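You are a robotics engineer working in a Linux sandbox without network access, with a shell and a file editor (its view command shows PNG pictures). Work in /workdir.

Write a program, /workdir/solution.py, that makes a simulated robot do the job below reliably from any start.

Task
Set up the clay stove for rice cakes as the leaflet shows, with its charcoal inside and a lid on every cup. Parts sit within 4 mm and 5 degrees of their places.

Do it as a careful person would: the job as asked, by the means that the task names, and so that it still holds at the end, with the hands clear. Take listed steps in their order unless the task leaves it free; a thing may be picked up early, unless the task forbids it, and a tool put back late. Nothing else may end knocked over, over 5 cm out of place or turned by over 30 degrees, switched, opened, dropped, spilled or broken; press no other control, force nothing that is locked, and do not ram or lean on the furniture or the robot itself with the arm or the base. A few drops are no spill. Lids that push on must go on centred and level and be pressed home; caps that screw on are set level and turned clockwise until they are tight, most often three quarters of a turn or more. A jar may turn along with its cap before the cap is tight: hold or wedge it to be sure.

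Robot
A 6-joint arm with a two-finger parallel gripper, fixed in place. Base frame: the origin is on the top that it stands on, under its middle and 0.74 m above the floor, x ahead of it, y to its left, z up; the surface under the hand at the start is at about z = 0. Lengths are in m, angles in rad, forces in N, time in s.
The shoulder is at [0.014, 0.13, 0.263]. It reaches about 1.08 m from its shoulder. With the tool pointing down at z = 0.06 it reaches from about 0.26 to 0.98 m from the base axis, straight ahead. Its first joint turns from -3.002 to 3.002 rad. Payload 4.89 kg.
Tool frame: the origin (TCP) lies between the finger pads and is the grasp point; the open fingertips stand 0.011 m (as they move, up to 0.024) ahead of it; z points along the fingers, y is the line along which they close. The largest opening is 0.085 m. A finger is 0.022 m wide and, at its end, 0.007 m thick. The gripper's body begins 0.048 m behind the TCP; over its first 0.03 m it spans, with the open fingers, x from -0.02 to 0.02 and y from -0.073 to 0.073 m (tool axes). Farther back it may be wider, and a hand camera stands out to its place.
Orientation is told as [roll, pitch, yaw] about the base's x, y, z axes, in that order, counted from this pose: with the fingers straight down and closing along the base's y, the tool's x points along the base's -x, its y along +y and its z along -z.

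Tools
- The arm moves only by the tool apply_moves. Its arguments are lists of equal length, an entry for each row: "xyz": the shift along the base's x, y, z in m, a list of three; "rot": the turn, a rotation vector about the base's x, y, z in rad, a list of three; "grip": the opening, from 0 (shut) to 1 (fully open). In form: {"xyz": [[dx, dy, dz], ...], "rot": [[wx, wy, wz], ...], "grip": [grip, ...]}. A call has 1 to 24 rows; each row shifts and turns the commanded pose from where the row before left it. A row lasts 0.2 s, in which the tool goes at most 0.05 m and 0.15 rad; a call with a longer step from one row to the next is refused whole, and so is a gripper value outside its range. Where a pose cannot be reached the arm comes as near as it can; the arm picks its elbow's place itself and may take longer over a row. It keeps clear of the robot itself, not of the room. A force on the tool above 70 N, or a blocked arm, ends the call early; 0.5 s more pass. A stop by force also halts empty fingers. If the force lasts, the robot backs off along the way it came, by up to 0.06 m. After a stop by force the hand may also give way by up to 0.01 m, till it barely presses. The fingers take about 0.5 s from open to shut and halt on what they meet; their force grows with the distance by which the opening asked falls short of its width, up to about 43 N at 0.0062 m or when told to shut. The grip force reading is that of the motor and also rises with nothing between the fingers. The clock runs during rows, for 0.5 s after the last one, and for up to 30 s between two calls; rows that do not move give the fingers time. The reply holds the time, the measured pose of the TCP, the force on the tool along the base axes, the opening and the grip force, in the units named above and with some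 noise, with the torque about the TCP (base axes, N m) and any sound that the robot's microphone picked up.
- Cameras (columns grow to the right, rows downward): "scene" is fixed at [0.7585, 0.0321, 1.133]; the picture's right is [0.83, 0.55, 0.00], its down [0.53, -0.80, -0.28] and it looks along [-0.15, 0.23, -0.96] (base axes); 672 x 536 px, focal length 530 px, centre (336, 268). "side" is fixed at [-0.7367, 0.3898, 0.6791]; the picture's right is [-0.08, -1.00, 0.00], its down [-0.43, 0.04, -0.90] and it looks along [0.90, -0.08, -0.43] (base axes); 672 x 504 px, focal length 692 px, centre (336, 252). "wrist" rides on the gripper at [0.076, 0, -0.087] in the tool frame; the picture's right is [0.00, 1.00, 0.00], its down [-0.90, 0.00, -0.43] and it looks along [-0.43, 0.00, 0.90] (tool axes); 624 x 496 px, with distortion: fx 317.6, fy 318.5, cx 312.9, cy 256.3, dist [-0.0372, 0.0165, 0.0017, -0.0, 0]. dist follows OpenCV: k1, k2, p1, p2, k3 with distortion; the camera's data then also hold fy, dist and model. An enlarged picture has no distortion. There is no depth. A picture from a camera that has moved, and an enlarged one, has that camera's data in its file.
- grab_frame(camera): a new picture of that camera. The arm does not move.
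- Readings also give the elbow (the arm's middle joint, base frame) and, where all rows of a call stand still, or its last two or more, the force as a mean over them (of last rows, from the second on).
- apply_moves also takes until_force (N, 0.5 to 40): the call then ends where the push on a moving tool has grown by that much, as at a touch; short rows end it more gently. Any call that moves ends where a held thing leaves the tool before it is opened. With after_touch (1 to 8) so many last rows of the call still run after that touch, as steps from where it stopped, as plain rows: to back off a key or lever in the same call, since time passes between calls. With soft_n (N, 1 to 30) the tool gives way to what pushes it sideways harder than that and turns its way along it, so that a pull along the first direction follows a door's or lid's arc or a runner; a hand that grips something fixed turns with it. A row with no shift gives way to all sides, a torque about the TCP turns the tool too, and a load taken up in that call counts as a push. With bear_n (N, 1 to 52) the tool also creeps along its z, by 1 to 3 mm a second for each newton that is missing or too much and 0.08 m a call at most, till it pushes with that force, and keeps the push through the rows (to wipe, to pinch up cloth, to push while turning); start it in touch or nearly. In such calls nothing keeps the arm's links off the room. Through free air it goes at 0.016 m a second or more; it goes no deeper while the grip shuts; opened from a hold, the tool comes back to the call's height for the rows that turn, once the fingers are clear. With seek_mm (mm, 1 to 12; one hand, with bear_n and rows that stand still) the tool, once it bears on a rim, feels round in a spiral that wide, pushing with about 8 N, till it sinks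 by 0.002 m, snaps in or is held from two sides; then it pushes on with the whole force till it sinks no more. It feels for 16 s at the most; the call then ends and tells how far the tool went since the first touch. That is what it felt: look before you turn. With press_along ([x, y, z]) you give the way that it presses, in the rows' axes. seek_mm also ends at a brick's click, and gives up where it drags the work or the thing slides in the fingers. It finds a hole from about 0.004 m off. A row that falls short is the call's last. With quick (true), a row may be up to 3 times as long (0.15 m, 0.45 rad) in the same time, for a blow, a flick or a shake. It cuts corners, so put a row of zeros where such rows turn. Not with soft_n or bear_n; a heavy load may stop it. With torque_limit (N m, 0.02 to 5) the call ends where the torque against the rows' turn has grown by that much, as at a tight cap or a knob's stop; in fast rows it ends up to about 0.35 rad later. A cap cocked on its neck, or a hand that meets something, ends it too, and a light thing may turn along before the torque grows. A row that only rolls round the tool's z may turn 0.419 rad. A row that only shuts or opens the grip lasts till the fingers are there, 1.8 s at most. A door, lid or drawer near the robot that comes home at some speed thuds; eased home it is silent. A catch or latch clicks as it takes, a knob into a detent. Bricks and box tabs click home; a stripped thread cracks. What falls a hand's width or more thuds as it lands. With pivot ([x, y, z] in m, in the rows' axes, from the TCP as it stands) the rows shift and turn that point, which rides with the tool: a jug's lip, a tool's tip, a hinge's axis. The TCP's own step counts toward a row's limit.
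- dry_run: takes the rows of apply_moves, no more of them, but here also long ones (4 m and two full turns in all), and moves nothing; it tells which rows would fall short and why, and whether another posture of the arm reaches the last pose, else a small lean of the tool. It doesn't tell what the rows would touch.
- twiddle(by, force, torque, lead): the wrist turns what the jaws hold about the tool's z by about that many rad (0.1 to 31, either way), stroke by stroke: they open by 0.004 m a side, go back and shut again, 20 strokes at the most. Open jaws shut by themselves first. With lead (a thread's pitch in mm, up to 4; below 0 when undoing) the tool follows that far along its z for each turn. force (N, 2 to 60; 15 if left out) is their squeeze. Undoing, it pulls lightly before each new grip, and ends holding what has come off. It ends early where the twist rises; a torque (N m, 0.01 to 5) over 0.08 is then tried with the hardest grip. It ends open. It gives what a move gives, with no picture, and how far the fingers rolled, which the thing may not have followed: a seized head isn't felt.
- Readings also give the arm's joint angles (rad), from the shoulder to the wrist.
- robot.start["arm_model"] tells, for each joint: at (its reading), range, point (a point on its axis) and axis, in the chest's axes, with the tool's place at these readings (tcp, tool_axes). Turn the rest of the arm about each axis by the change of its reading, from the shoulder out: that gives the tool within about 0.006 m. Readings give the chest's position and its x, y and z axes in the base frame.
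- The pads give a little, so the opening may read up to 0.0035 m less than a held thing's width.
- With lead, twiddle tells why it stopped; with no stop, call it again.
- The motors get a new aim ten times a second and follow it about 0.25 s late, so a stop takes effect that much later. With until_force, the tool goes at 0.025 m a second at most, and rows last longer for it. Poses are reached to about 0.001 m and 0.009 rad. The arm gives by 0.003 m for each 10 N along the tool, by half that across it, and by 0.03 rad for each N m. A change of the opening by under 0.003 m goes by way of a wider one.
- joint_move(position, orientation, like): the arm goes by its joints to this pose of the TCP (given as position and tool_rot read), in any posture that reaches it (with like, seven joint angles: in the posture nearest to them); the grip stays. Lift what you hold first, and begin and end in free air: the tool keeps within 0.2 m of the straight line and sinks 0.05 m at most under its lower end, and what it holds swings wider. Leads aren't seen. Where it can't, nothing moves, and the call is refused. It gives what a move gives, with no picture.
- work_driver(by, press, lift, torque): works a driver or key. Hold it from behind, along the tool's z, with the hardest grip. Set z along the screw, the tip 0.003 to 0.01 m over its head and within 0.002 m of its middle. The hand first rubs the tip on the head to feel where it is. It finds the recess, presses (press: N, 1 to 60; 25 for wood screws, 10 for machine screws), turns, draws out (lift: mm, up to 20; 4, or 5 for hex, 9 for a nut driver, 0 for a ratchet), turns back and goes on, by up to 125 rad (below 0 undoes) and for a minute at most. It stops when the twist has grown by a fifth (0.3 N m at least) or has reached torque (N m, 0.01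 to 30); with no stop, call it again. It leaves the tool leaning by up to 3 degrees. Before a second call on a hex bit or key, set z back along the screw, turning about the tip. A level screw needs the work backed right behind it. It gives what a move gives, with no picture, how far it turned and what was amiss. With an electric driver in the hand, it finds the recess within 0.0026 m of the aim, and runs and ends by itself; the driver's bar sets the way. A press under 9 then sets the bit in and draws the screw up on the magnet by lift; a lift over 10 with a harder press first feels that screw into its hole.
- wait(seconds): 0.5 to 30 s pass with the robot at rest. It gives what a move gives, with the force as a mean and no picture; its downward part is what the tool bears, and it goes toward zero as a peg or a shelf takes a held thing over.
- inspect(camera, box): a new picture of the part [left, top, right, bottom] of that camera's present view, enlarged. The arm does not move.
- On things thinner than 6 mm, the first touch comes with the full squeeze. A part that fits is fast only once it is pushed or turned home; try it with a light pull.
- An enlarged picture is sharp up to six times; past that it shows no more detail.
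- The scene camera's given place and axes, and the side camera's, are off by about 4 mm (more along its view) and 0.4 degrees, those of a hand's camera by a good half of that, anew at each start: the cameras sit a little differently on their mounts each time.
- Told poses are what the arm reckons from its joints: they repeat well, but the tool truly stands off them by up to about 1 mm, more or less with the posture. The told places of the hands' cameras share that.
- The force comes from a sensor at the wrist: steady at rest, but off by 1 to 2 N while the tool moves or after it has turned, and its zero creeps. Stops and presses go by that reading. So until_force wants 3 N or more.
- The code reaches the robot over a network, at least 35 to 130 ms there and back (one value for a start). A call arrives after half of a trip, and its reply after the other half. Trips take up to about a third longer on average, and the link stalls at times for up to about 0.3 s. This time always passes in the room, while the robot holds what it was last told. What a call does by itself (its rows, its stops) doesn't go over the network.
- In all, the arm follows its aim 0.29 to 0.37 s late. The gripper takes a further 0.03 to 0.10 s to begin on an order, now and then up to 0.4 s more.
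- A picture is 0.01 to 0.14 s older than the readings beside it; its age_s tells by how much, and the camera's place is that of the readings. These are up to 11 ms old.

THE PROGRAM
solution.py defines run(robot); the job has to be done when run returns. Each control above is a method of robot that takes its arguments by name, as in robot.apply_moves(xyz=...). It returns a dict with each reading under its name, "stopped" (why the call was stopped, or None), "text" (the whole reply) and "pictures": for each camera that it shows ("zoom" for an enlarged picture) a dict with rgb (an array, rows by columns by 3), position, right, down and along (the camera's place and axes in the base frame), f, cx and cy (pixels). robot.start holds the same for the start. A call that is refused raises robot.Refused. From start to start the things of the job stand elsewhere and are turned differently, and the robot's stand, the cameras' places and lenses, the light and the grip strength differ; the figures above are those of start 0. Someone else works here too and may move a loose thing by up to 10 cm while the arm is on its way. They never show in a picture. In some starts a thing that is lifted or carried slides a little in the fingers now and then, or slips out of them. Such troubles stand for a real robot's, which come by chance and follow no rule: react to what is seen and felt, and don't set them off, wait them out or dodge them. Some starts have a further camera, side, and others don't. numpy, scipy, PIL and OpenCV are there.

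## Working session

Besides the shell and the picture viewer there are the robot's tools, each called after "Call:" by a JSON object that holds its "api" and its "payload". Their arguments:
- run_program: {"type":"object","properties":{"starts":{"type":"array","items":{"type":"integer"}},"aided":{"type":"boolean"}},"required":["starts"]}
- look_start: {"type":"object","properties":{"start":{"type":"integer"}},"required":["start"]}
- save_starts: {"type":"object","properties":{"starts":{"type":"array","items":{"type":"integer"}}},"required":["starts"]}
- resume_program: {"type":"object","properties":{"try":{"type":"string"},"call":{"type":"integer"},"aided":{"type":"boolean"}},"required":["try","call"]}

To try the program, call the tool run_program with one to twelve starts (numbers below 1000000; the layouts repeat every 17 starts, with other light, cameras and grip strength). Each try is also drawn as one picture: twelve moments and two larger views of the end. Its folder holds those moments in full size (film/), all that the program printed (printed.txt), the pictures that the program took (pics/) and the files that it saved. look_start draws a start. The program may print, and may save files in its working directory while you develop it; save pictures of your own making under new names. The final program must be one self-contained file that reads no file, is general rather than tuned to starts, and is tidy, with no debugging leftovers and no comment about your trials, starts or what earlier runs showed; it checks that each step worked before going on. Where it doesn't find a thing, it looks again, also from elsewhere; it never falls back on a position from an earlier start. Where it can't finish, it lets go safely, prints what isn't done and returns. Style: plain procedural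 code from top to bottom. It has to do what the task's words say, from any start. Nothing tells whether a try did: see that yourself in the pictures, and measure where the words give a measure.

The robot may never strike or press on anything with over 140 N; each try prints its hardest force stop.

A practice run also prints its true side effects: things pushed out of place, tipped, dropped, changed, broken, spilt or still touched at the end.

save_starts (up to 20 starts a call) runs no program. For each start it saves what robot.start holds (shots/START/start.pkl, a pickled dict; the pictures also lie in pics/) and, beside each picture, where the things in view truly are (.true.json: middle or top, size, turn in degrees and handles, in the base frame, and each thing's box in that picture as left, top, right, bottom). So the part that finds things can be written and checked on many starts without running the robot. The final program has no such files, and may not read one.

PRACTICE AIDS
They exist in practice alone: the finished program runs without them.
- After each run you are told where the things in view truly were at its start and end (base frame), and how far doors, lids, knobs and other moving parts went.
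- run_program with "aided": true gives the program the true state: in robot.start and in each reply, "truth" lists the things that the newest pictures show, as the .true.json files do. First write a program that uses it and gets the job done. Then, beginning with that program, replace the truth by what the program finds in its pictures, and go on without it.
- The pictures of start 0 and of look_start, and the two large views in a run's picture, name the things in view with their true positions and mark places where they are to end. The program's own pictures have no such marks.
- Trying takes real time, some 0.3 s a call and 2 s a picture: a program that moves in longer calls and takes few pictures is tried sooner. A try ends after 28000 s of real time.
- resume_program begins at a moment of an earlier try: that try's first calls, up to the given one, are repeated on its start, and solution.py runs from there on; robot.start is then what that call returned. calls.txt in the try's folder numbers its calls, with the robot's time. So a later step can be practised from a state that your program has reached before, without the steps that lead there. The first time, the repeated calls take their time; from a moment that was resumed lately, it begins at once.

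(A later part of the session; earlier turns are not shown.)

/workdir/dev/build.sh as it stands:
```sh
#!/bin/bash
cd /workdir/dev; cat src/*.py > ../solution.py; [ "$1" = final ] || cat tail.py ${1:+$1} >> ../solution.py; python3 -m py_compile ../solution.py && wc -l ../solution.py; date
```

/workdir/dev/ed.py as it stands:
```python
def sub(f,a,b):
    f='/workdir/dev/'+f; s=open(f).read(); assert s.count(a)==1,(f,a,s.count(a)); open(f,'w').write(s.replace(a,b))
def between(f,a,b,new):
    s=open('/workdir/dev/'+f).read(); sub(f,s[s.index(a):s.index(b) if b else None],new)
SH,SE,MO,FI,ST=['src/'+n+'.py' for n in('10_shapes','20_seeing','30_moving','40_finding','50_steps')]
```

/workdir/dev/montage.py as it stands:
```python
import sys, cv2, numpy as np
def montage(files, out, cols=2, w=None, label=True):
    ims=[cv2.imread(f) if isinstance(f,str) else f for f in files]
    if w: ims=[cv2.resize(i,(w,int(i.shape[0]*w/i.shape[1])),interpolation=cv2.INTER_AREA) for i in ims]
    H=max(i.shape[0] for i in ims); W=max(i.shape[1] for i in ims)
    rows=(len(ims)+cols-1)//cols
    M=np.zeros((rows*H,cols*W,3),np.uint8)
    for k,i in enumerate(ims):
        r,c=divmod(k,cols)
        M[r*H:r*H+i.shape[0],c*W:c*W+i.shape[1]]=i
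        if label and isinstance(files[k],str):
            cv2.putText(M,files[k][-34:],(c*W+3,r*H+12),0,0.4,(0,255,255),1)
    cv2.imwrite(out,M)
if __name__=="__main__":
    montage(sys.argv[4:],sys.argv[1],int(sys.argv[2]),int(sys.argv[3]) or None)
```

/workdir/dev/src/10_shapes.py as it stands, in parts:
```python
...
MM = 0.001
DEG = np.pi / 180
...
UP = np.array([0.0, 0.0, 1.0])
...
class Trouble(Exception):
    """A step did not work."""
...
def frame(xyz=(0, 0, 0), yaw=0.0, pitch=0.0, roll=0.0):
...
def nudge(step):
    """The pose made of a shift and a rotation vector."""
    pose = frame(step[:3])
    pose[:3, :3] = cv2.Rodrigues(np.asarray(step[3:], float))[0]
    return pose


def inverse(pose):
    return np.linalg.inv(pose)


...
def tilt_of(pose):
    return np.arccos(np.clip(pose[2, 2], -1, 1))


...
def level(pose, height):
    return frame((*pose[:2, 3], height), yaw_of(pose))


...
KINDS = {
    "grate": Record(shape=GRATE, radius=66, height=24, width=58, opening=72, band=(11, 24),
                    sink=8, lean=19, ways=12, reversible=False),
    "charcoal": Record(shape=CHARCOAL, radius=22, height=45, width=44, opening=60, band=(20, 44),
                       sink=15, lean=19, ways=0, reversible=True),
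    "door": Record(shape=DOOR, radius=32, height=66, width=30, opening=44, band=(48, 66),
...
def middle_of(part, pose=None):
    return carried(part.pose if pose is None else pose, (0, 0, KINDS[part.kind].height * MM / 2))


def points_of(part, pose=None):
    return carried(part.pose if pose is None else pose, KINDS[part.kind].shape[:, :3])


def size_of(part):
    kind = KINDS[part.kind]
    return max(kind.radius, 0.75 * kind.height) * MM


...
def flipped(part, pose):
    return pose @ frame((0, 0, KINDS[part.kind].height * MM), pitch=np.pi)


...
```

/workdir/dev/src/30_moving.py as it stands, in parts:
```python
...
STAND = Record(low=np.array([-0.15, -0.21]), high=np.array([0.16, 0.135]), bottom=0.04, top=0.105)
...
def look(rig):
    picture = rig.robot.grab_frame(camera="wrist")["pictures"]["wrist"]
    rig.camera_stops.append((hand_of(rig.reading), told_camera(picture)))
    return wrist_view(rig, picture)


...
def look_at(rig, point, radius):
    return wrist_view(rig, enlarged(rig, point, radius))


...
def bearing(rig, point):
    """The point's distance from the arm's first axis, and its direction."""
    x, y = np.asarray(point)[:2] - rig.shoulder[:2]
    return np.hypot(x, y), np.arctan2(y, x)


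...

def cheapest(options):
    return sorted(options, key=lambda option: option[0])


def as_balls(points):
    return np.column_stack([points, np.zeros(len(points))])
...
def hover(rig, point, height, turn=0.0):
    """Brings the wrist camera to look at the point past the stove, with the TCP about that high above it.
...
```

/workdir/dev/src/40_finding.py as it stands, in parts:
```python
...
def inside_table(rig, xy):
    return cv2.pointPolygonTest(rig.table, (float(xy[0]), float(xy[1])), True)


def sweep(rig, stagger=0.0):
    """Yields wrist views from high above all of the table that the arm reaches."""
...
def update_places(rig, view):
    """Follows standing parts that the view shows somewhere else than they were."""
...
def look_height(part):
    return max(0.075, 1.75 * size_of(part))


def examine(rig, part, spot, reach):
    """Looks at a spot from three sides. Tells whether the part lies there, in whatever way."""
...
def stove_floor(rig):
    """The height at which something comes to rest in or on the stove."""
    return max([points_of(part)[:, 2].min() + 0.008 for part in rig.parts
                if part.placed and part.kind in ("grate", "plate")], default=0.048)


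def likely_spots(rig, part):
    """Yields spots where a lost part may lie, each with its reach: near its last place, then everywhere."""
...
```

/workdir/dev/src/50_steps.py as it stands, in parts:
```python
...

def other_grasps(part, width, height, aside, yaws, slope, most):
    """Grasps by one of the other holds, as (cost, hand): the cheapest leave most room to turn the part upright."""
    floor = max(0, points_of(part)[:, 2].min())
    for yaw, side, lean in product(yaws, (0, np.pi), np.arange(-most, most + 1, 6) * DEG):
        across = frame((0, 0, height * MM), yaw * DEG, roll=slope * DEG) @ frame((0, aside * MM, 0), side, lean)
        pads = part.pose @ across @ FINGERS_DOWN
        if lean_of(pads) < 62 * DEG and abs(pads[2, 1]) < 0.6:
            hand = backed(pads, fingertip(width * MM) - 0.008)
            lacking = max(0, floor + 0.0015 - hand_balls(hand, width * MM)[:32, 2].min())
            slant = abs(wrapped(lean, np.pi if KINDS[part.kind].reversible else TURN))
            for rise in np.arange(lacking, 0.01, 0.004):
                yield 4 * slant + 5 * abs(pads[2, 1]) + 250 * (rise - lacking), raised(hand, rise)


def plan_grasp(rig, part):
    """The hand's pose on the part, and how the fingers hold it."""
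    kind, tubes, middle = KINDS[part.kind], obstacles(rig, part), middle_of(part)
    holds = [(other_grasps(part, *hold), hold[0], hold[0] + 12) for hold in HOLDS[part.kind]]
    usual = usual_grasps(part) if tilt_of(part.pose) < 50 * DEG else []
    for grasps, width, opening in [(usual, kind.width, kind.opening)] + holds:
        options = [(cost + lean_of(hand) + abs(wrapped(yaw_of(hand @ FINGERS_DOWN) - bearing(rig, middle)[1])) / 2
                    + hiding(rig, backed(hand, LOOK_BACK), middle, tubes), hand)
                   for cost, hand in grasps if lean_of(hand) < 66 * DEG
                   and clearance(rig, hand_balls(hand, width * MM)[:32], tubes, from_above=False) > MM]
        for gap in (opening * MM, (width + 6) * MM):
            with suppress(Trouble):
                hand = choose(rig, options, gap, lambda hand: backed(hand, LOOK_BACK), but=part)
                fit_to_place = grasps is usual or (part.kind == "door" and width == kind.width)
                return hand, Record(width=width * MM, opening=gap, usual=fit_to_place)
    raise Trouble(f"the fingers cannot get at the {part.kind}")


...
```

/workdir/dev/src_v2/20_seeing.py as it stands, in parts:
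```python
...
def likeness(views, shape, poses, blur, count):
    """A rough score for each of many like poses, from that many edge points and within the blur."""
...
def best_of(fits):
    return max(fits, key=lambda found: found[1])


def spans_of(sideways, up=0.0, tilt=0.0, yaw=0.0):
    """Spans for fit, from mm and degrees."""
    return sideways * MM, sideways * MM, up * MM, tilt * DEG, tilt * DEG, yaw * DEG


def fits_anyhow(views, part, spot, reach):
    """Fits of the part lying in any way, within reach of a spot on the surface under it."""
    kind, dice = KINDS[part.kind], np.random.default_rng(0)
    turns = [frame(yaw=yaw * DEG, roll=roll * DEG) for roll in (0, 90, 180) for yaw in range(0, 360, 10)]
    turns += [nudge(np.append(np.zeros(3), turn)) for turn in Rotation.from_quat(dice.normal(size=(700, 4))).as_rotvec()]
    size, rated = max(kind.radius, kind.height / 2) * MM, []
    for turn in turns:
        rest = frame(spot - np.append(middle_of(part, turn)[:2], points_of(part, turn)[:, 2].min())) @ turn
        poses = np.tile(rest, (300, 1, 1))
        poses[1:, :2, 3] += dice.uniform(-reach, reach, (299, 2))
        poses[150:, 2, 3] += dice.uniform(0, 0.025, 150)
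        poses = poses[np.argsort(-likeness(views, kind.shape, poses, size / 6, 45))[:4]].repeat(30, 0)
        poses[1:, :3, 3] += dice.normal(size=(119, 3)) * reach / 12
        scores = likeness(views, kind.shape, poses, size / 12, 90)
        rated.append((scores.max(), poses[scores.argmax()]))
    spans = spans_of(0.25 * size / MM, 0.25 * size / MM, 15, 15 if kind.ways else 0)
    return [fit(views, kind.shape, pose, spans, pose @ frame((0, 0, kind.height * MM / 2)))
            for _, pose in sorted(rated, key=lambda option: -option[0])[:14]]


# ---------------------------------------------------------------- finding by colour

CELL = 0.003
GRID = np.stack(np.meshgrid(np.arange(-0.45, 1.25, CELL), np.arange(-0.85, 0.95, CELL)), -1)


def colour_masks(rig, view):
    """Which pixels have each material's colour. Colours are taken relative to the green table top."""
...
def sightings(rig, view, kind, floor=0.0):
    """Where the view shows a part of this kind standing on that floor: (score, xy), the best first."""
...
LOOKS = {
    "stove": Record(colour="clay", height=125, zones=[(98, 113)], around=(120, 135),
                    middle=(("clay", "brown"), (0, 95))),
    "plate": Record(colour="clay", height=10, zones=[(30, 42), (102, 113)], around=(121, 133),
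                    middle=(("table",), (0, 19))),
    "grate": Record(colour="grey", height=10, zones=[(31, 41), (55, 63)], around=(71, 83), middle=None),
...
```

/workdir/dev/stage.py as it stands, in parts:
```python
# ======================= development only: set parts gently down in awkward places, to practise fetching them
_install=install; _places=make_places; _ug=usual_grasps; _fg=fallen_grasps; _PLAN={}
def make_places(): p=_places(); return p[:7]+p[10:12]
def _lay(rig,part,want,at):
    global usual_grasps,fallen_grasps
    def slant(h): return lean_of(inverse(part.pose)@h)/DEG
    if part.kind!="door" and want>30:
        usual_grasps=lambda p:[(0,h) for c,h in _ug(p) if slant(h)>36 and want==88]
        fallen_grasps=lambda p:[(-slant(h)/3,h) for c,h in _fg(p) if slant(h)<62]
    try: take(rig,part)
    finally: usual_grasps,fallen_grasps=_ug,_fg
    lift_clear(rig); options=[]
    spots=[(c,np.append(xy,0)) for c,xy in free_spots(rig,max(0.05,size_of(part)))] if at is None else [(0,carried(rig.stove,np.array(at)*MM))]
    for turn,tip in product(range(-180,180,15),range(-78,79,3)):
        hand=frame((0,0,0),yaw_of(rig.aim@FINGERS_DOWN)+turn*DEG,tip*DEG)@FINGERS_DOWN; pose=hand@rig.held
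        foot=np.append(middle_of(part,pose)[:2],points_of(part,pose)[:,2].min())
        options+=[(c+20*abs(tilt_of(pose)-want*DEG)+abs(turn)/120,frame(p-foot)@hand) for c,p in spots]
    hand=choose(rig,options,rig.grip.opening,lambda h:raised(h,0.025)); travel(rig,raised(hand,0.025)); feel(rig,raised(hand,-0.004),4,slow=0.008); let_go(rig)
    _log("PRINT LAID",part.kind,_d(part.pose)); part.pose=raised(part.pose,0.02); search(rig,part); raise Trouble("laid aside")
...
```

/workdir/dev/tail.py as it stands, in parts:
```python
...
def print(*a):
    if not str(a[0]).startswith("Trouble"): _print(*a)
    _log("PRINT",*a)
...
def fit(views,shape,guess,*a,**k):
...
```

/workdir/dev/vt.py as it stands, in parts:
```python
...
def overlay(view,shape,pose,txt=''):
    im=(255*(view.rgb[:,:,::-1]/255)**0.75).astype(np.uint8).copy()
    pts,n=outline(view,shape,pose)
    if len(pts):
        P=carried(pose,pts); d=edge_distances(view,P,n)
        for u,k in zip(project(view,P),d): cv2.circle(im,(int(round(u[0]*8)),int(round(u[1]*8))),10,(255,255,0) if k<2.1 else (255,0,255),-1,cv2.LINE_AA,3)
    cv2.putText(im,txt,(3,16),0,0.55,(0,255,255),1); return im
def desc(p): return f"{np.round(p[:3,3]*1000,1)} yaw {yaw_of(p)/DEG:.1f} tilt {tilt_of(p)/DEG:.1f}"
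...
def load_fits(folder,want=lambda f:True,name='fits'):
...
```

View /tmp/a.png

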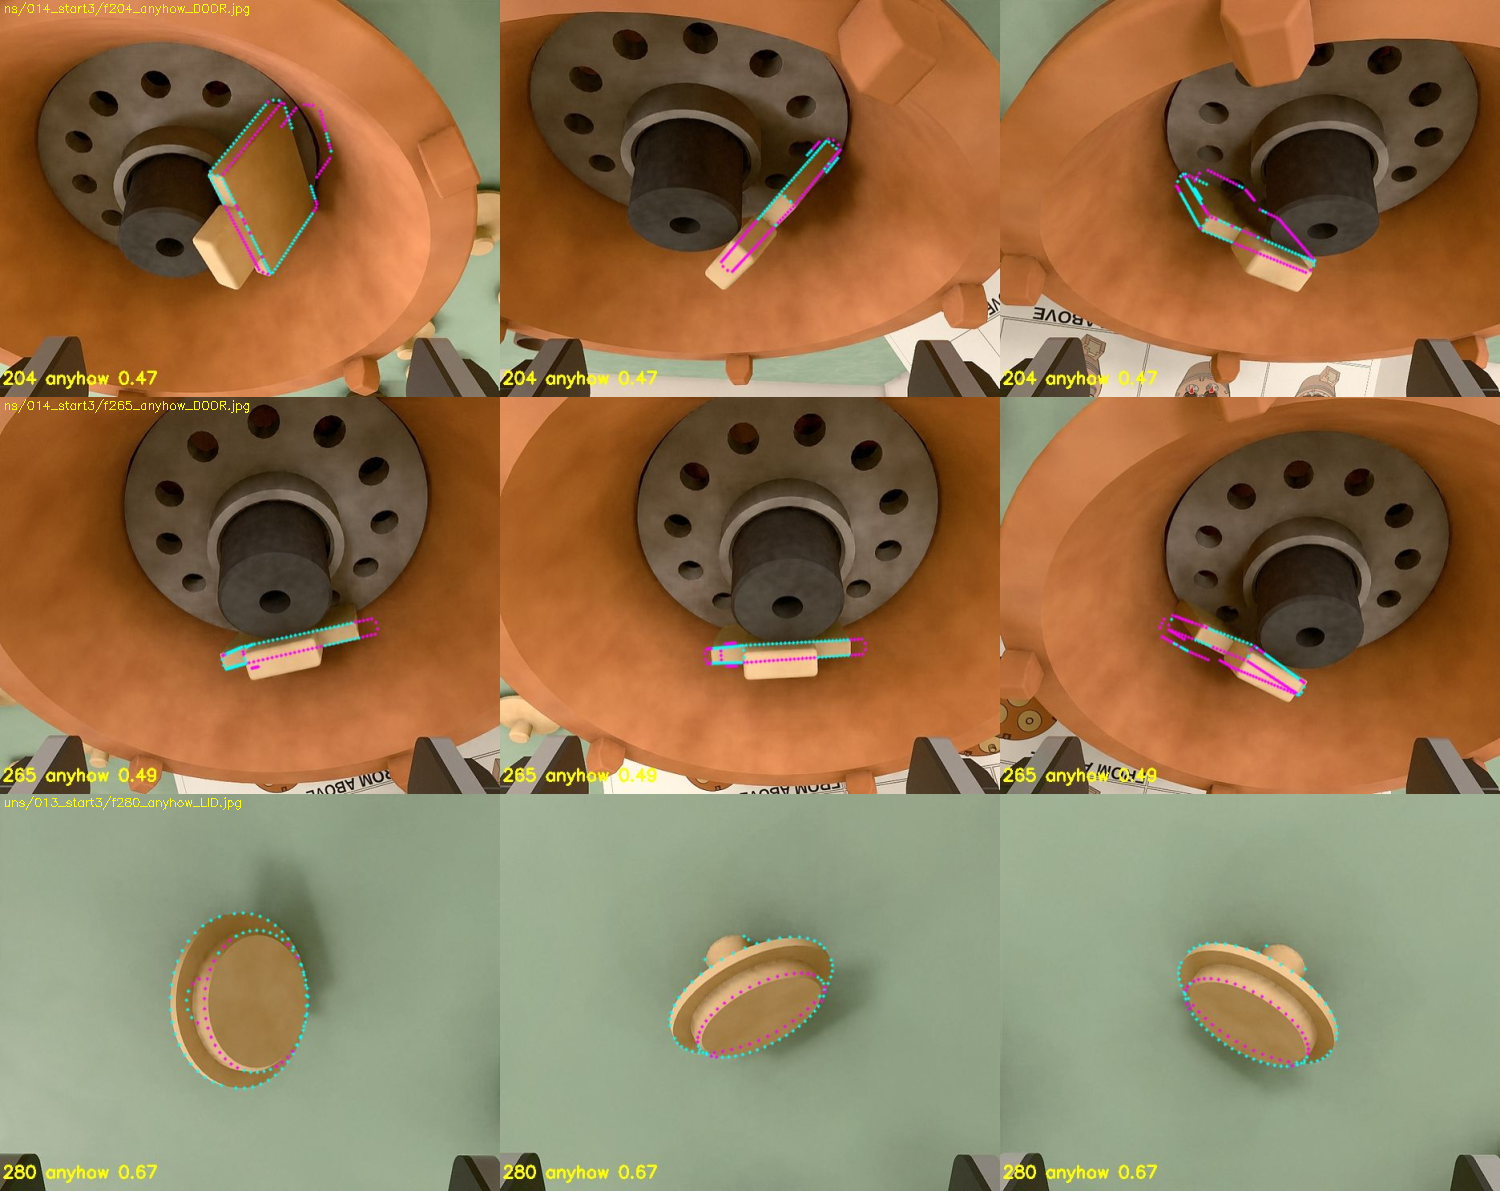

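```bash
cd /workdir/dev; cat ed.py; python3 - <<'E'
from ed import *
between(SE,'def fits_anyhow','\n\n# ---------------------------------------------------------------- finding by colour','''def fits_anyhow(views, part, spot, reach):
    """Fits of the part lying in any way, within reach of a spot on the surface under it.

    Many turns are tried all over that area, and then once more where the best of them was found.
    """
    kind, dice = KINDS[part.kind], np.random.default_rng(0)
    size, to_middle = max(kind.radius, kind.height / 2) * MM, frame((0, 0, kind.height * MM / 2))
    spans, fits = spans_of(0.25 * size / MM, 0.25 * size / MM, 15, 15 if kind.ways else 0), []
    flat = [frame(yaw=yaw * DEG, roll=roll * DEG) for roll in (0, 90, 180) for yaw in range(0, 360, 10)]
    for scatter in (np.array([reach, reach, 0.025]), np.full(3, 0.6 * size)):
        askew = [nudge(np.append(np.zeros(3), turn)) for turn in Rotation.random(700, dice).as_rotvec()]
        rated = []
        for turn in np.array(flat + askew) @ inverse(to_middle):
            middle = middle_of(part, best_of(fits)[0]) if fits else spot - points_of(part, turn)[:, 2].min() * UP
            poses = np.tile(frame(middle) @ turn, (400, 1, 1))
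            poses[1:, :2, 3] += dice.uniform(-1, 1, (399, 2)) * scatter[:2]
            poses[150:, 2, 3] += dice.uniform(-1, 1, 250) * scatter[2]
            for blur, count, share in ((size / 6, 45, 0.12), (size / 12, 60, 0.05)):
                poses = poses[np.argsort(-likeness(views, kind.shape, poses, blur, count))[:3]].repeat(40, 0)
                poses[1:, :3, 3] += dice.normal(size=(119, 3)) * share * scatter[0]
            scores = likeness(views, kind.shape, poses, size / 20, 90)
            rated.append((-scores.max(), poses[scores.argmax()]))
        fits += [fit(views, kind.shape, pose, spans, pose @ to_middle) for _, pose in cheapest(rated)[:14]]
        if best_of(fits)[1] > 0.85:
            break
    return fits
''')
sub(MO,'''def cheapest(options):
    return sorted(options, key=lambda option: option[0])


''','')
sub(SE,'''def spans_of(''','''def cheapest(options):
    return sorted(options, key=lambda option: option[0])


def spans_of(''')
E
cat > t10.py <<'E'
from vt import *
import multiprocessing as mp
J=[]
for r in sorted(glob.glob('/workdir/runs/01[345]_*')):
    for f in pickle.load(open(r+'/any.pkl','rb')):
        s=best_of(f['fits'])[1]
        if (s>0.68 and f['kind']!='lid' and '013' not in r) or (r.endswith('014_start3') and f['call'] in(204,265,289,507,568,592,319)) or (f['kind']=='lid' and f['call'] in (280,441,508)): J.append((r,f['call']))
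def job(a):
    f=load_fits(a[0],lambda f:f['call']==a[1],'any')[0]; t=time.time()
    R=fits_anyhow(f['views'],Record(kind=f['kind'],pose=None),f['spot'],f['reach']); p,s=best_of(R)
    cv2.imwrite(f"/tmp/any_{f['run']}_{a[1]}.jpg",np.hstack([overlay(v,KINDS[f['kind']].shape,p,f'{s:.2f}') for v in f['views']]))
    return f"{f['run']} {a[1]} {f['kind']} old {best_of(f['fits'])[1]:.2f} new {s:.2f} hits {[i for i,x in enumerate(R) if x[1]>s-.03][:5]} {desc(p)} {time.time()-t:.0f}s"
with mp.Pool(2) as P:
    for l in P.imap(job,J): print(l,flush=True)
E
python3 -c "import scipy,sys;print(scipy.__version__,sys.version)"; OMP_NUM_THREADS=1 OPENBLAS_NUM_THREADS=1 timeout 570 python3 t10.py
```

```text
def sub(f,a,b):
    f='/workdir/dev/'+f; s=open(f).read(); assert s.count(a)==1,(f,a,s.count(a)); open(f,'w').write(s.replace(a,b))
def between(f,a,b,new):
    s=open('/workdir/dev/'+f).read(); sub(f,s[s.index(a):s.index(b) if b else None],new)
SH,SE,MO,FI,ST=['src/'+n+'.py' for n in('10_shapes','20_seeing','30_moving','40_finding','50_steps')]
1.16.1 3.13.15 (main, Aug  5 2026, 12:25:43) [GCC 15.3.0]
013_start3 280 lid old 0.67 new 0.90 hits [0, 1, 2, 3, 4] [673.5 156.7  26.8] yaw 9.7 tilt 134.8 11s
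014_start12 105 grate old 0.99 new 0.99 hits [0, 2, 4, 5, 6] [  9.  338.2  -0. ] yaw 133.0 tilt 0.1 12s
014_start2 89 grate old 0.99 new 0.99 hits [0, 1] [554.4 274.4  61.7] yaw 77.5 tilt 14.3 12s
014_start2 153 charcoal old 0.91 new 0.91 hits [0, 1, 2, 3, 4] [441.7 198.4  21.5] yaw 143.2 tilt 90.3 11s
014_start2 229 door old 0.93 new 0.93 hits [0, 1, 2, 9] [424.8 184.2   8.3] yaw 5.2 tilt 90.3 12s
014_start2 333 cup old 0.94 new 0.94 hits [0, 1, 3, 4, 5] [619.3 147.8   0.9] yaw -60.0 tilt 2.0 8s
014_start2 441 lid old 0.71 new 0.71 hits [0, 1, 2, 3, 4] [544.5 276.6 161.3] yaw -60.0 tilt 151.3 23s
014_start2 508 lid old 0.82 new 0.81 hits [0, 1, 2, 3, 5] [307.2 334.4  30.1] yaw -80.1 tilt 174.3 19s
014_start2 655 cup old 1.00 new 1.00 hits [0, 1, 2, 3, 4] [539.9 203.4 122.3] yaw -96.3 tilt 0.7 9s
014_start3 79 grate old 0.93 new 0.92 hits [0, 1, 2, 3, 4] [533.3 369.4  61.2] yaw -91.6 tilt 14.0 12s
014_start3 137 charcoal old 0.85 new 0.85 hits [0, 1, 2, 3, 4] [496.9 416.5  70.5] yaw 164.2 tilt 32.4 12s
014_start3 204 door old 0.47 new 0.71 hits [16, 17, 25] [545.4 415.1  61.5] yaw -17.0 tilt 32.7 30s
014_start3 265 door old 0.49 new 0.67 hits [15] [544.4 415.4  61.7] yaw 162.6 tilt 32.7 30s
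014_start3 289 door old 0.51 new 0.89 hits [23, 26] [544.8 415.6  62. ] yaw -17.1 tilt 33.1 29s
014_start3 319 door old 0.67 new 0.66 hits [0, 14, 15] [470.7 125.4  57.1] yaw -161.8 tilt 178.4 29s
014_start3 507 door old 0.44 new 0.68 hits [15, 17, 23] [544.9 415.4  61.8] yaw -16.7 tilt 32.8 29s
014_start3 568 door old 0.50 new 0.62 hits [27] [544.1 415.7  61.4] yaw 162.5 tilt 32.7 29s
014_start3 592 door old 0.49 new 0.85 hits [27] [545.1 415.8  62.1] yaw -17.4 tilt 33.3 30s
014_start8 97 charcoal old 0.94 new 0.94 hits [0, 1, 2, 3, 4] [563.1 350.   67.3] yaw -131.0 tilt 23.7 12s
015_start12 176 cup old 0.96 new 0.96 hits [0, 1, 2, 3, 4] [689.8 253.    0.2] yaw -60.0 tilt 0.4 11s
015_start30 162 plate old 0.92 new 0.92 hits [0, 1, 2, 3, 4] [567.3 376.9 125. ] yaw -2.4 tilt 0.3 15s
015_start34 126 door old 0.83 new 0.83 hits [0, 1, 14, 15, 18] [464.2 137.7   7.7] yaw -38.5 tilt 1.1 28s
```

```bash
cd /workdir/dev; python3 - <<'E'
from ed import *
between(FI,'def examine(','def stove_floor','''def examine(rig, part, spot, reach):
    """Looks at a spot from three sides. Returns the credible fits of the part lying there in whatever way."""
    middle, views = spot + 0.4 * size_of(part) * UP, []
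    for turn in (-1.3, 0, 1.3):
        hover(rig, middle, look_height(part) + reach, turn)
        views.append(look_at(rig, middle, size_of(part) + reach + 0.01))
    others = [middle_of(other) for other in rig.parts if other is not part and other.kind == part.kind]
    return [(pose, backing) for pose, backing in fits_anyhow(views, part, spot, reach)
            if backing > 0.55 and points_of(part, pose)[:, 2].min() > -0.003
            and all(np.linalg.norm(middle_of(part, pose) - other) > 0.008 for other in others)]


''')
between(FI,'def likely_spots(','def locate','''def spots_shown(rig, part, view):
    """Where the view shows the colour of a lost part, as (spot, reach), the likeliest first."""
    update_places(rig, view)
    spots = []
    for floor in (0, stove_floor(rig), STAND.top):
        for score, xy in sightings(rig, view, part.kind, floor):
            spot, out = np.append(xy, floor), np.linalg.norm(xy - rig.stove[:2, 3])
            on_stand = ((xy > STAND.low) & (xy < STAND.high)).all()
            borne = {0: out > 0.09 and inside_table(rig, xy) > -0.03, STAND.top: on_stand}.get(floor, out < 0.125)
            known = any(np.linalg.norm((middle_of(other) - spot) * [1, 1, 0.2]) < 0.013 for other in rig.parts
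                        if other is not part and LOOKS[other.kind].colour == LOOKS[part.kind].colour)
            if borne and not known:
                spots.append((np.linalg.norm(xy - middle_of(part)[:2]) - 0.4 * score, spot))
    return [(spot, max(0.03, 0.4 * size_of(part))) for _, spot in cheapest(spots)]


def spots_nearby(rig, part):
    last = middle_of(part) * [1, 1, 0]
    for turn in (0, 1.5, -1.5):
        hover(rig, last, 0.32, turn)
        yield from spots_shown(rig, part, look(rig))[:3]
    if np.linalg.norm(last - rig.stove[:3, 3]) < 0.18 + size_of(part):
        yield np.append(rig.stove[:2, 3], 0.12 if part.kind == "plate" else stove_floor(rig)), 0.07
    yield last, 0.07


def spots_anywhere(rig, part):
    for view in sweep(rig, 0.3):
        yield from spots_shown(rig, part, view)


def search(rig, part):
    """Looks for a part that is not where or how it was thought to be: nearby first, then all over the table."""
    tried, fits = [], []
    for spots in (spots_nearby, spots_anywhere):
        for spot, reach in spots(rig, part):
            fresh = all(np.linalg.norm(spot - other) + reach > wide + 0.015 for other, wide in tried)
            if fresh and bearing(rig, spot)[0] < 1.05:
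                tried.append((spot, reach))
                fits += examine(rig, part, spot, reach)
            if fits and best_of(fits)[1] > 0.75:
                break
        if fits and best_of(fits)[1] > 0.68:
            break
    if not fits:
        raise Trouble(f"the {part.kind} is not to be found")
    pose = best_of(fits)[0]
    if KINDS[part.kind].reversible and pose[2, 2] < 0:
        pose = flipped(part, pose)
    if tilt_of(pose) < 2.5 * DEG and pose[2, 3] < 0.002:
        pose = level(pose, 0)
    part.pose, part.measured, part.in_holder = pose, True, False


''')
E
./build.sh
```

```text
1663 ../solution.py
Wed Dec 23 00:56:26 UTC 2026
```

```bash
cd /workdir/dev; python3 - <<'E'
from ed import *
sub(FI,'''                fits += examine(rig, part, spot, reach)
''','''                with suppress(Trouble):
                    fits += examine(rig, part, spot, reach)
''')
s=open('stage.py').read()
s=s.replace("fallen_grasps=lambda p:[(-slant(h)/3,h) for c,h in _fg(p) if slant(h)<62]","fallen_grasps=lambda p,*a:[(-slant(h)/3,h) for c,h in _fg(p,*a) if slant(h)<62 and a[0]>40]").replace('fallen_grasps','other_grasps')
open('stage.py','w').write(s)
E
./build.sh stage.py
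```

```text
1696 ../solution.py
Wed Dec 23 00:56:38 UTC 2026
```

Call:
{"api": "run_program", "payload": {"starts": [3,8,12,2], "aided": true}}

```text
start 3: the program ran to its end; ended at 1360 s after 756 calls; force stops 0; side effects: none; picture: runs/016_start3/film.png
truly, at the start (base frame, m): clay stove middle [0.524, 0.349, 0.07], turned 0.0 degrees; fire grate middle [0.126, 0.225, 0.012], turned -33.0 degrees; charcoal briquette middle [0.329, 0.158, 0.023], turned -36.0 degrees; cup plate middle [0.235, 0.38, 0.006], turned 11.0 degrees; clay cup middle [0.709, 0.173, 0.012], turned -8.0 degrees; clay lid middle [0.708, 0.377, 0.016], turned -3.0 degrees; clay cup middle [0.805, 0.18, 0.012], turned 50.0 degrees; clay lid middle [0.81, 0.375, 0.016], turned 25.0 degrees; clay cup middle [0.951, 0.193, 0.012], turned 60.0 degrees; clay lid middle [0.9, 0.375, 0.016], turned 50.0 degrees; clay cup middle [0.697, 0.268, 0.012], turned 117.0 degrees; clay lid middle [0.699, 0.468, 0.016], turned 75.0 degrees; clay cup middle [0.802, 0.282, 0.012], turned 161.0 degrees; clay lid middle [0.81, 0.49, 0.016], turned 95.0 degrees; clay cup middle [0.923, 0.285, 0.012], turned -171.0 degrees; clay lid middle [0.921, 0.491, 0.016], turned 146.0 degrees
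truly, at the end (base frame, m): clay stove middle [0.524, 0.349, 0.07], turned 0.0 degrees; fire grate middle [0.525, 0.364, 0.062], turned -60.0 degrees; charcoal briquette middle [0.525, 0.362, 0.083], turned 7.0 degrees; cup plate middle [0.525, 0.364, 0.131], turned 0.0 degrees; clay cup middle [0.526, 0.291, 0.134], turned -6.0 degrees; clay lid middle [0.525, 0.365, 0.156], turned -5.0 degrees; clay cup middle [0.593, 0.343, 0.134], turned 62.0 degrees; clay lid middle [0.81, 0.375, 0.016], turned 25.0 degrees; clay cup middle [0.951, 0.193, 0.012], turned 60.0 degrees; clay lid middle [0.9, 0.375, 0.016], turned 50.0 degrees; clay cup middle [0.525, 0.365, 0.134], turned 137.0 degrees; clay lid middle [0.525, 0.292, 0.156], turned 75.0 degrees; clay cup middle [0.802, 0.282, 0.012], turned 161.0 degrees; clay lid middle [0.81, 0.49, 0.016], turned 95.0 degrees; clay cup middle [0.923, 0.285, 0.012], turned -171.0 degrees; clay lid middle [0.921, 0.491, 0.016], turned 146.0 degrees
The stove is set up.

start 8: the program ran to its end; ended at 1775 s after 790 calls; force stops 0; side effects: none; picture: runs/016_start8/film.png
truly, at the start (base frame, m): clay stove middle [0.52, 0.334, 0.07], turned 2.0 degrees; fire grate middle [0.099, 0.274, 0.012], turned -36.0 degrees; charcoal briquette middle [0.355, 0.201, 0.023], turned -11.0 degrees; cup plate middle [0.265, 0.361, 0.006], turned 2.0 degrees; clay cup middle [0.659, 0.143, 0.012], turned -2.0 degrees; clay lid middle [0.717, 0.374, 0.016], turned 2.0 degrees; clay cup middle [0.743, 0.093, 0.012], turned 26.0 degrees; clay lid middle [0.81, 0.375, 0.016], turned 25.0 degrees; clay cup middle [0.926, 0.169, 0.012], turned 72.0 degrees; clay lid middle [0.9, 0.375, 0.016], turned 50.0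 degrees; clay cup middle [0.712, 0.27, 0.012], turned 126.0 degrees; clay lid middle [0.723, 0.467, 0.016], turned 71.0 degrees; clay cup middle [0.808, 0.225, 0.012], turned -180.0 degrees; clay lid middle [0.81, 0.465, 0.016], turned 100.0 degrees; clay cup middle [0.926, 0.273, 0.012], turned -143.0 degrees; clay lid middle [0.901, 0.554, 0.016], turned 140.0 degrees
truly, at the end (base frame, m): clay stove middle [0.52, 0.334, 0.07], turned 2.0 degrees; fire grate middle [0.52, 0.35, 0.062], turned -28.0 degrees; charcoal briquette middle [0.52, 0.35, 0.083], turned -42.0 degrees; cup plate middle [0.52, 0.35, 0.131], turned 2.0 degrees; clay cup middle [0.533, 0.285, 0.148], turned -131.0 degrees; clay lid middle [0.717, 0.374, 0.016], turned 2.0 degrees; clay cup middle [0.519, 0.35, 0.134], turned -15.0 degrees; clay lid middle [0.81, 0.375, 0.016], turned 25.0 degrees; clay cup middle [0.238, 0.337, 0.012], turned -16.0 degrees; clay lid middle [0.9, 0.375, 0.016], turned 50.0 degrees; clay cup middle [0.657, 0.152, 0.012], turned 145.0 degrees; clay lid middle [0.723, 0.467, 0.016], turned 71.0 degrees; clay cup middle [0.738, 0.23, 0.012], turned -138.0 degrees; clay lid middle [0.81, 0.465, 0.016], turned 100.0 degrees; clay cup middle [0.332, 0.204, 0.012], turned -124.0 degrees; clay lid middle [0.901, 0.554, 0.016], turned 140.0 degrees
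Stopping: cup 2 does not get into its place.
Not in place: cup 2, cup 3, lid 1, lid 2.

start 12: the program ran to its end; ended at 1272 s after 741 calls; force stops 0; side effects: none; picture: runs/016_start12/film.png
truly, at the start (base frame, m): clay stove middle [0.541, 0.279, 0.07], turned 1.0 degrees; fire grate middle [0.108, 0.282, 0.012], turned -17.0 degrees; charcoal briquette middle [0.235, 0.187, 0.023], turned -19.0 degrees; cup plate middle [0.268, 0.368, 0.006], turned -10.0 degrees; clay cup middle [0.71, 0.113, 0.012], turned -6.0 degrees; clay lid middle [0.719, 0.38, 0.016], turned -1.0 degrees; clay cup middle [0.814, 0.196, 0.012], turned 19.0 degrees; clay lid middle [0.81, 0.375, 0.016], turned 25.0 degrees; clay cup middle [0.909, 0.102, 0.012], turned 55.0 degrees; clay lid middle [0.9, 0.375, 0.016], turned 50.0 degrees; clay cup middle [0.711, 0.234, 0.012], turned 99.0 degrees; clay lid middle [0.669, 0.47, 0.016], turned 74.0 degrees; clay cup middle [0.812, 0.283, 0.012], turned 164.0 degrees; clay lid middle [0.793, 0.471, 0.016], turned 79.0 degrees; clay cup middle [0.909, 0.247, 0.012], turned -141.0 degrees; clay lid middle [0.897, 0.473, 0.016], turned 113.0 degrees
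truly, at the end (base frame, m): clay stove middle [0.541, 0.279, 0.07], turned 1.0 degrees; fire grate middle [0.541, 0.295, 0.062], turned -29.0 degrees; charcoal briquette middle [0.541, 0.296, 0.083], turned -19.0 degrees; cup plate middle [0.542, 0.295, 0.131], turned 1.0 degrees; clay cup middle [0.56, 0.017, 0.012], turned -1.0 degrees; clay lid middle [0.542, 0.223, 0.156], turned -2.0 degrees; clay cup middle [0.814, 0.196, 0.012], turned 19.0 degrees; clay lid middle [0.81, 0.375, 0.016], turned 25.0 degrees; clay cup middle [0.904, 0.11, 0.012], turned 56.0 degrees; clay lid middle [0.9, 0.375, 0.016], turned 50.0 degrees; clay cup middle [0.541, 0.295, 0.134], turned 99.0 degrees; clay lid middle [0.542, 0.295, 0.156], turned 74.0 degrees; clay cup middle [0.543, 0.223, 0.134], turned 164.0 degrees; clay lid middle [0.793, 0.471, 0.016], turned 79.0 degrees; clay cup middle [0.61, 0.274, 0.134], turned -143.0 degrees; clay lid middle [0.897, 0.473, 0.016], turned 113.0 degrees
The stove is set up.

start 2: the program ran to its end; ended at 1101 s after 597 calls; force stops 0; side effects: none; picture: runs/016_start2/film.png
truly, at the start (base frame, m): clay stove middle [0.542, 0.261, 0.07], turned -3.0 degrees; fire grate middle [0.129, 0.207, 0.012], turned -4.0 degrees; charcoal briquette middle [0.267, 0.204, 0.023], turned 1.0 degrees; cup plate middle [0.263, 0.365, 0.006], turned 2.0 degrees; clay cup middle [0.72, 0.195, 0.012], turned 0.0 degrees; clay lid middle [0.724, 0.373, 0.016], turned 2.0 degrees; clay cup middle [0.807, 0.09, 0.012], turned 41.0 degrees; clay lid middle [0.81, 0.375, 0.016], turned 25.0 degrees; clay cup middle [0.941, 0.19, 0.012], turned 56.0 degrees; clay lid middle [0.9, 0.375, 0.016], turned 50.0 degrees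; clay cup middle [0.72, 0.285, 0.012], turned 120.0 degrees; clay lid middle [0.705, 0.465, 0.016], turned 68.0 degrees; clay cup middle [0.81, 0.285, 0.012], turned 160.0 degrees; clay lid middle [0.798, 0.468, 0.016], turned 81.0 degrees; clay cup middle [0.797, 0.189, 0.012], turned -173.0 degrees; clay lid middle [0.838, 0.555, 0.016], turned 96.0 degrees
truly, at the end (base frame, m): clay stove middle [0.533, 0.355, 0.07], turned -3.0 degrees; fire grate middle [0.535, 0.37, 0.062], turned -3.0 degrees; charcoal briquette middle [0.535, 0.371, 0.083], turned -45.0 degrees; cup plate middle [0.535, 0.37, 0.131], turned -3.0 degrees; clay cup middle [0.535, 0.369, 0.134], turned 105.0 degrees; clay lid middle [0.536, 0.369, 0.156], turned -21.0 degrees; clay cup middle [0.603, 0.344, 0.134], turned 41.0 degrees; clay lid middle [0.81, 0.375, 0.016], turned 25.0 degrees; clay cup middle [0.941, 0.19, 0.012], turned 56.0 degrees; clay lid middle [0.9, 0.375, 0.016], turned 50.0 degrees; clay cup middle [0.531, 0.298, 0.134], turned 141.0 degrees; clay lid middle [0.532, 0.298, 0.156], turned 67.0 degrees; clay cup middle [0.81, 0.285, 0.012], turned 160.0 degrees; clay lid middle [0.798, 0.468, 0.016], turned 81.0 degrees; clay cup middle [0.797, 0.189, 0.012], turned -173.0 degrees; clay lid middle [0.838, 0.555, 0.016], turned 96.0 degrees
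The stove is set up.
```

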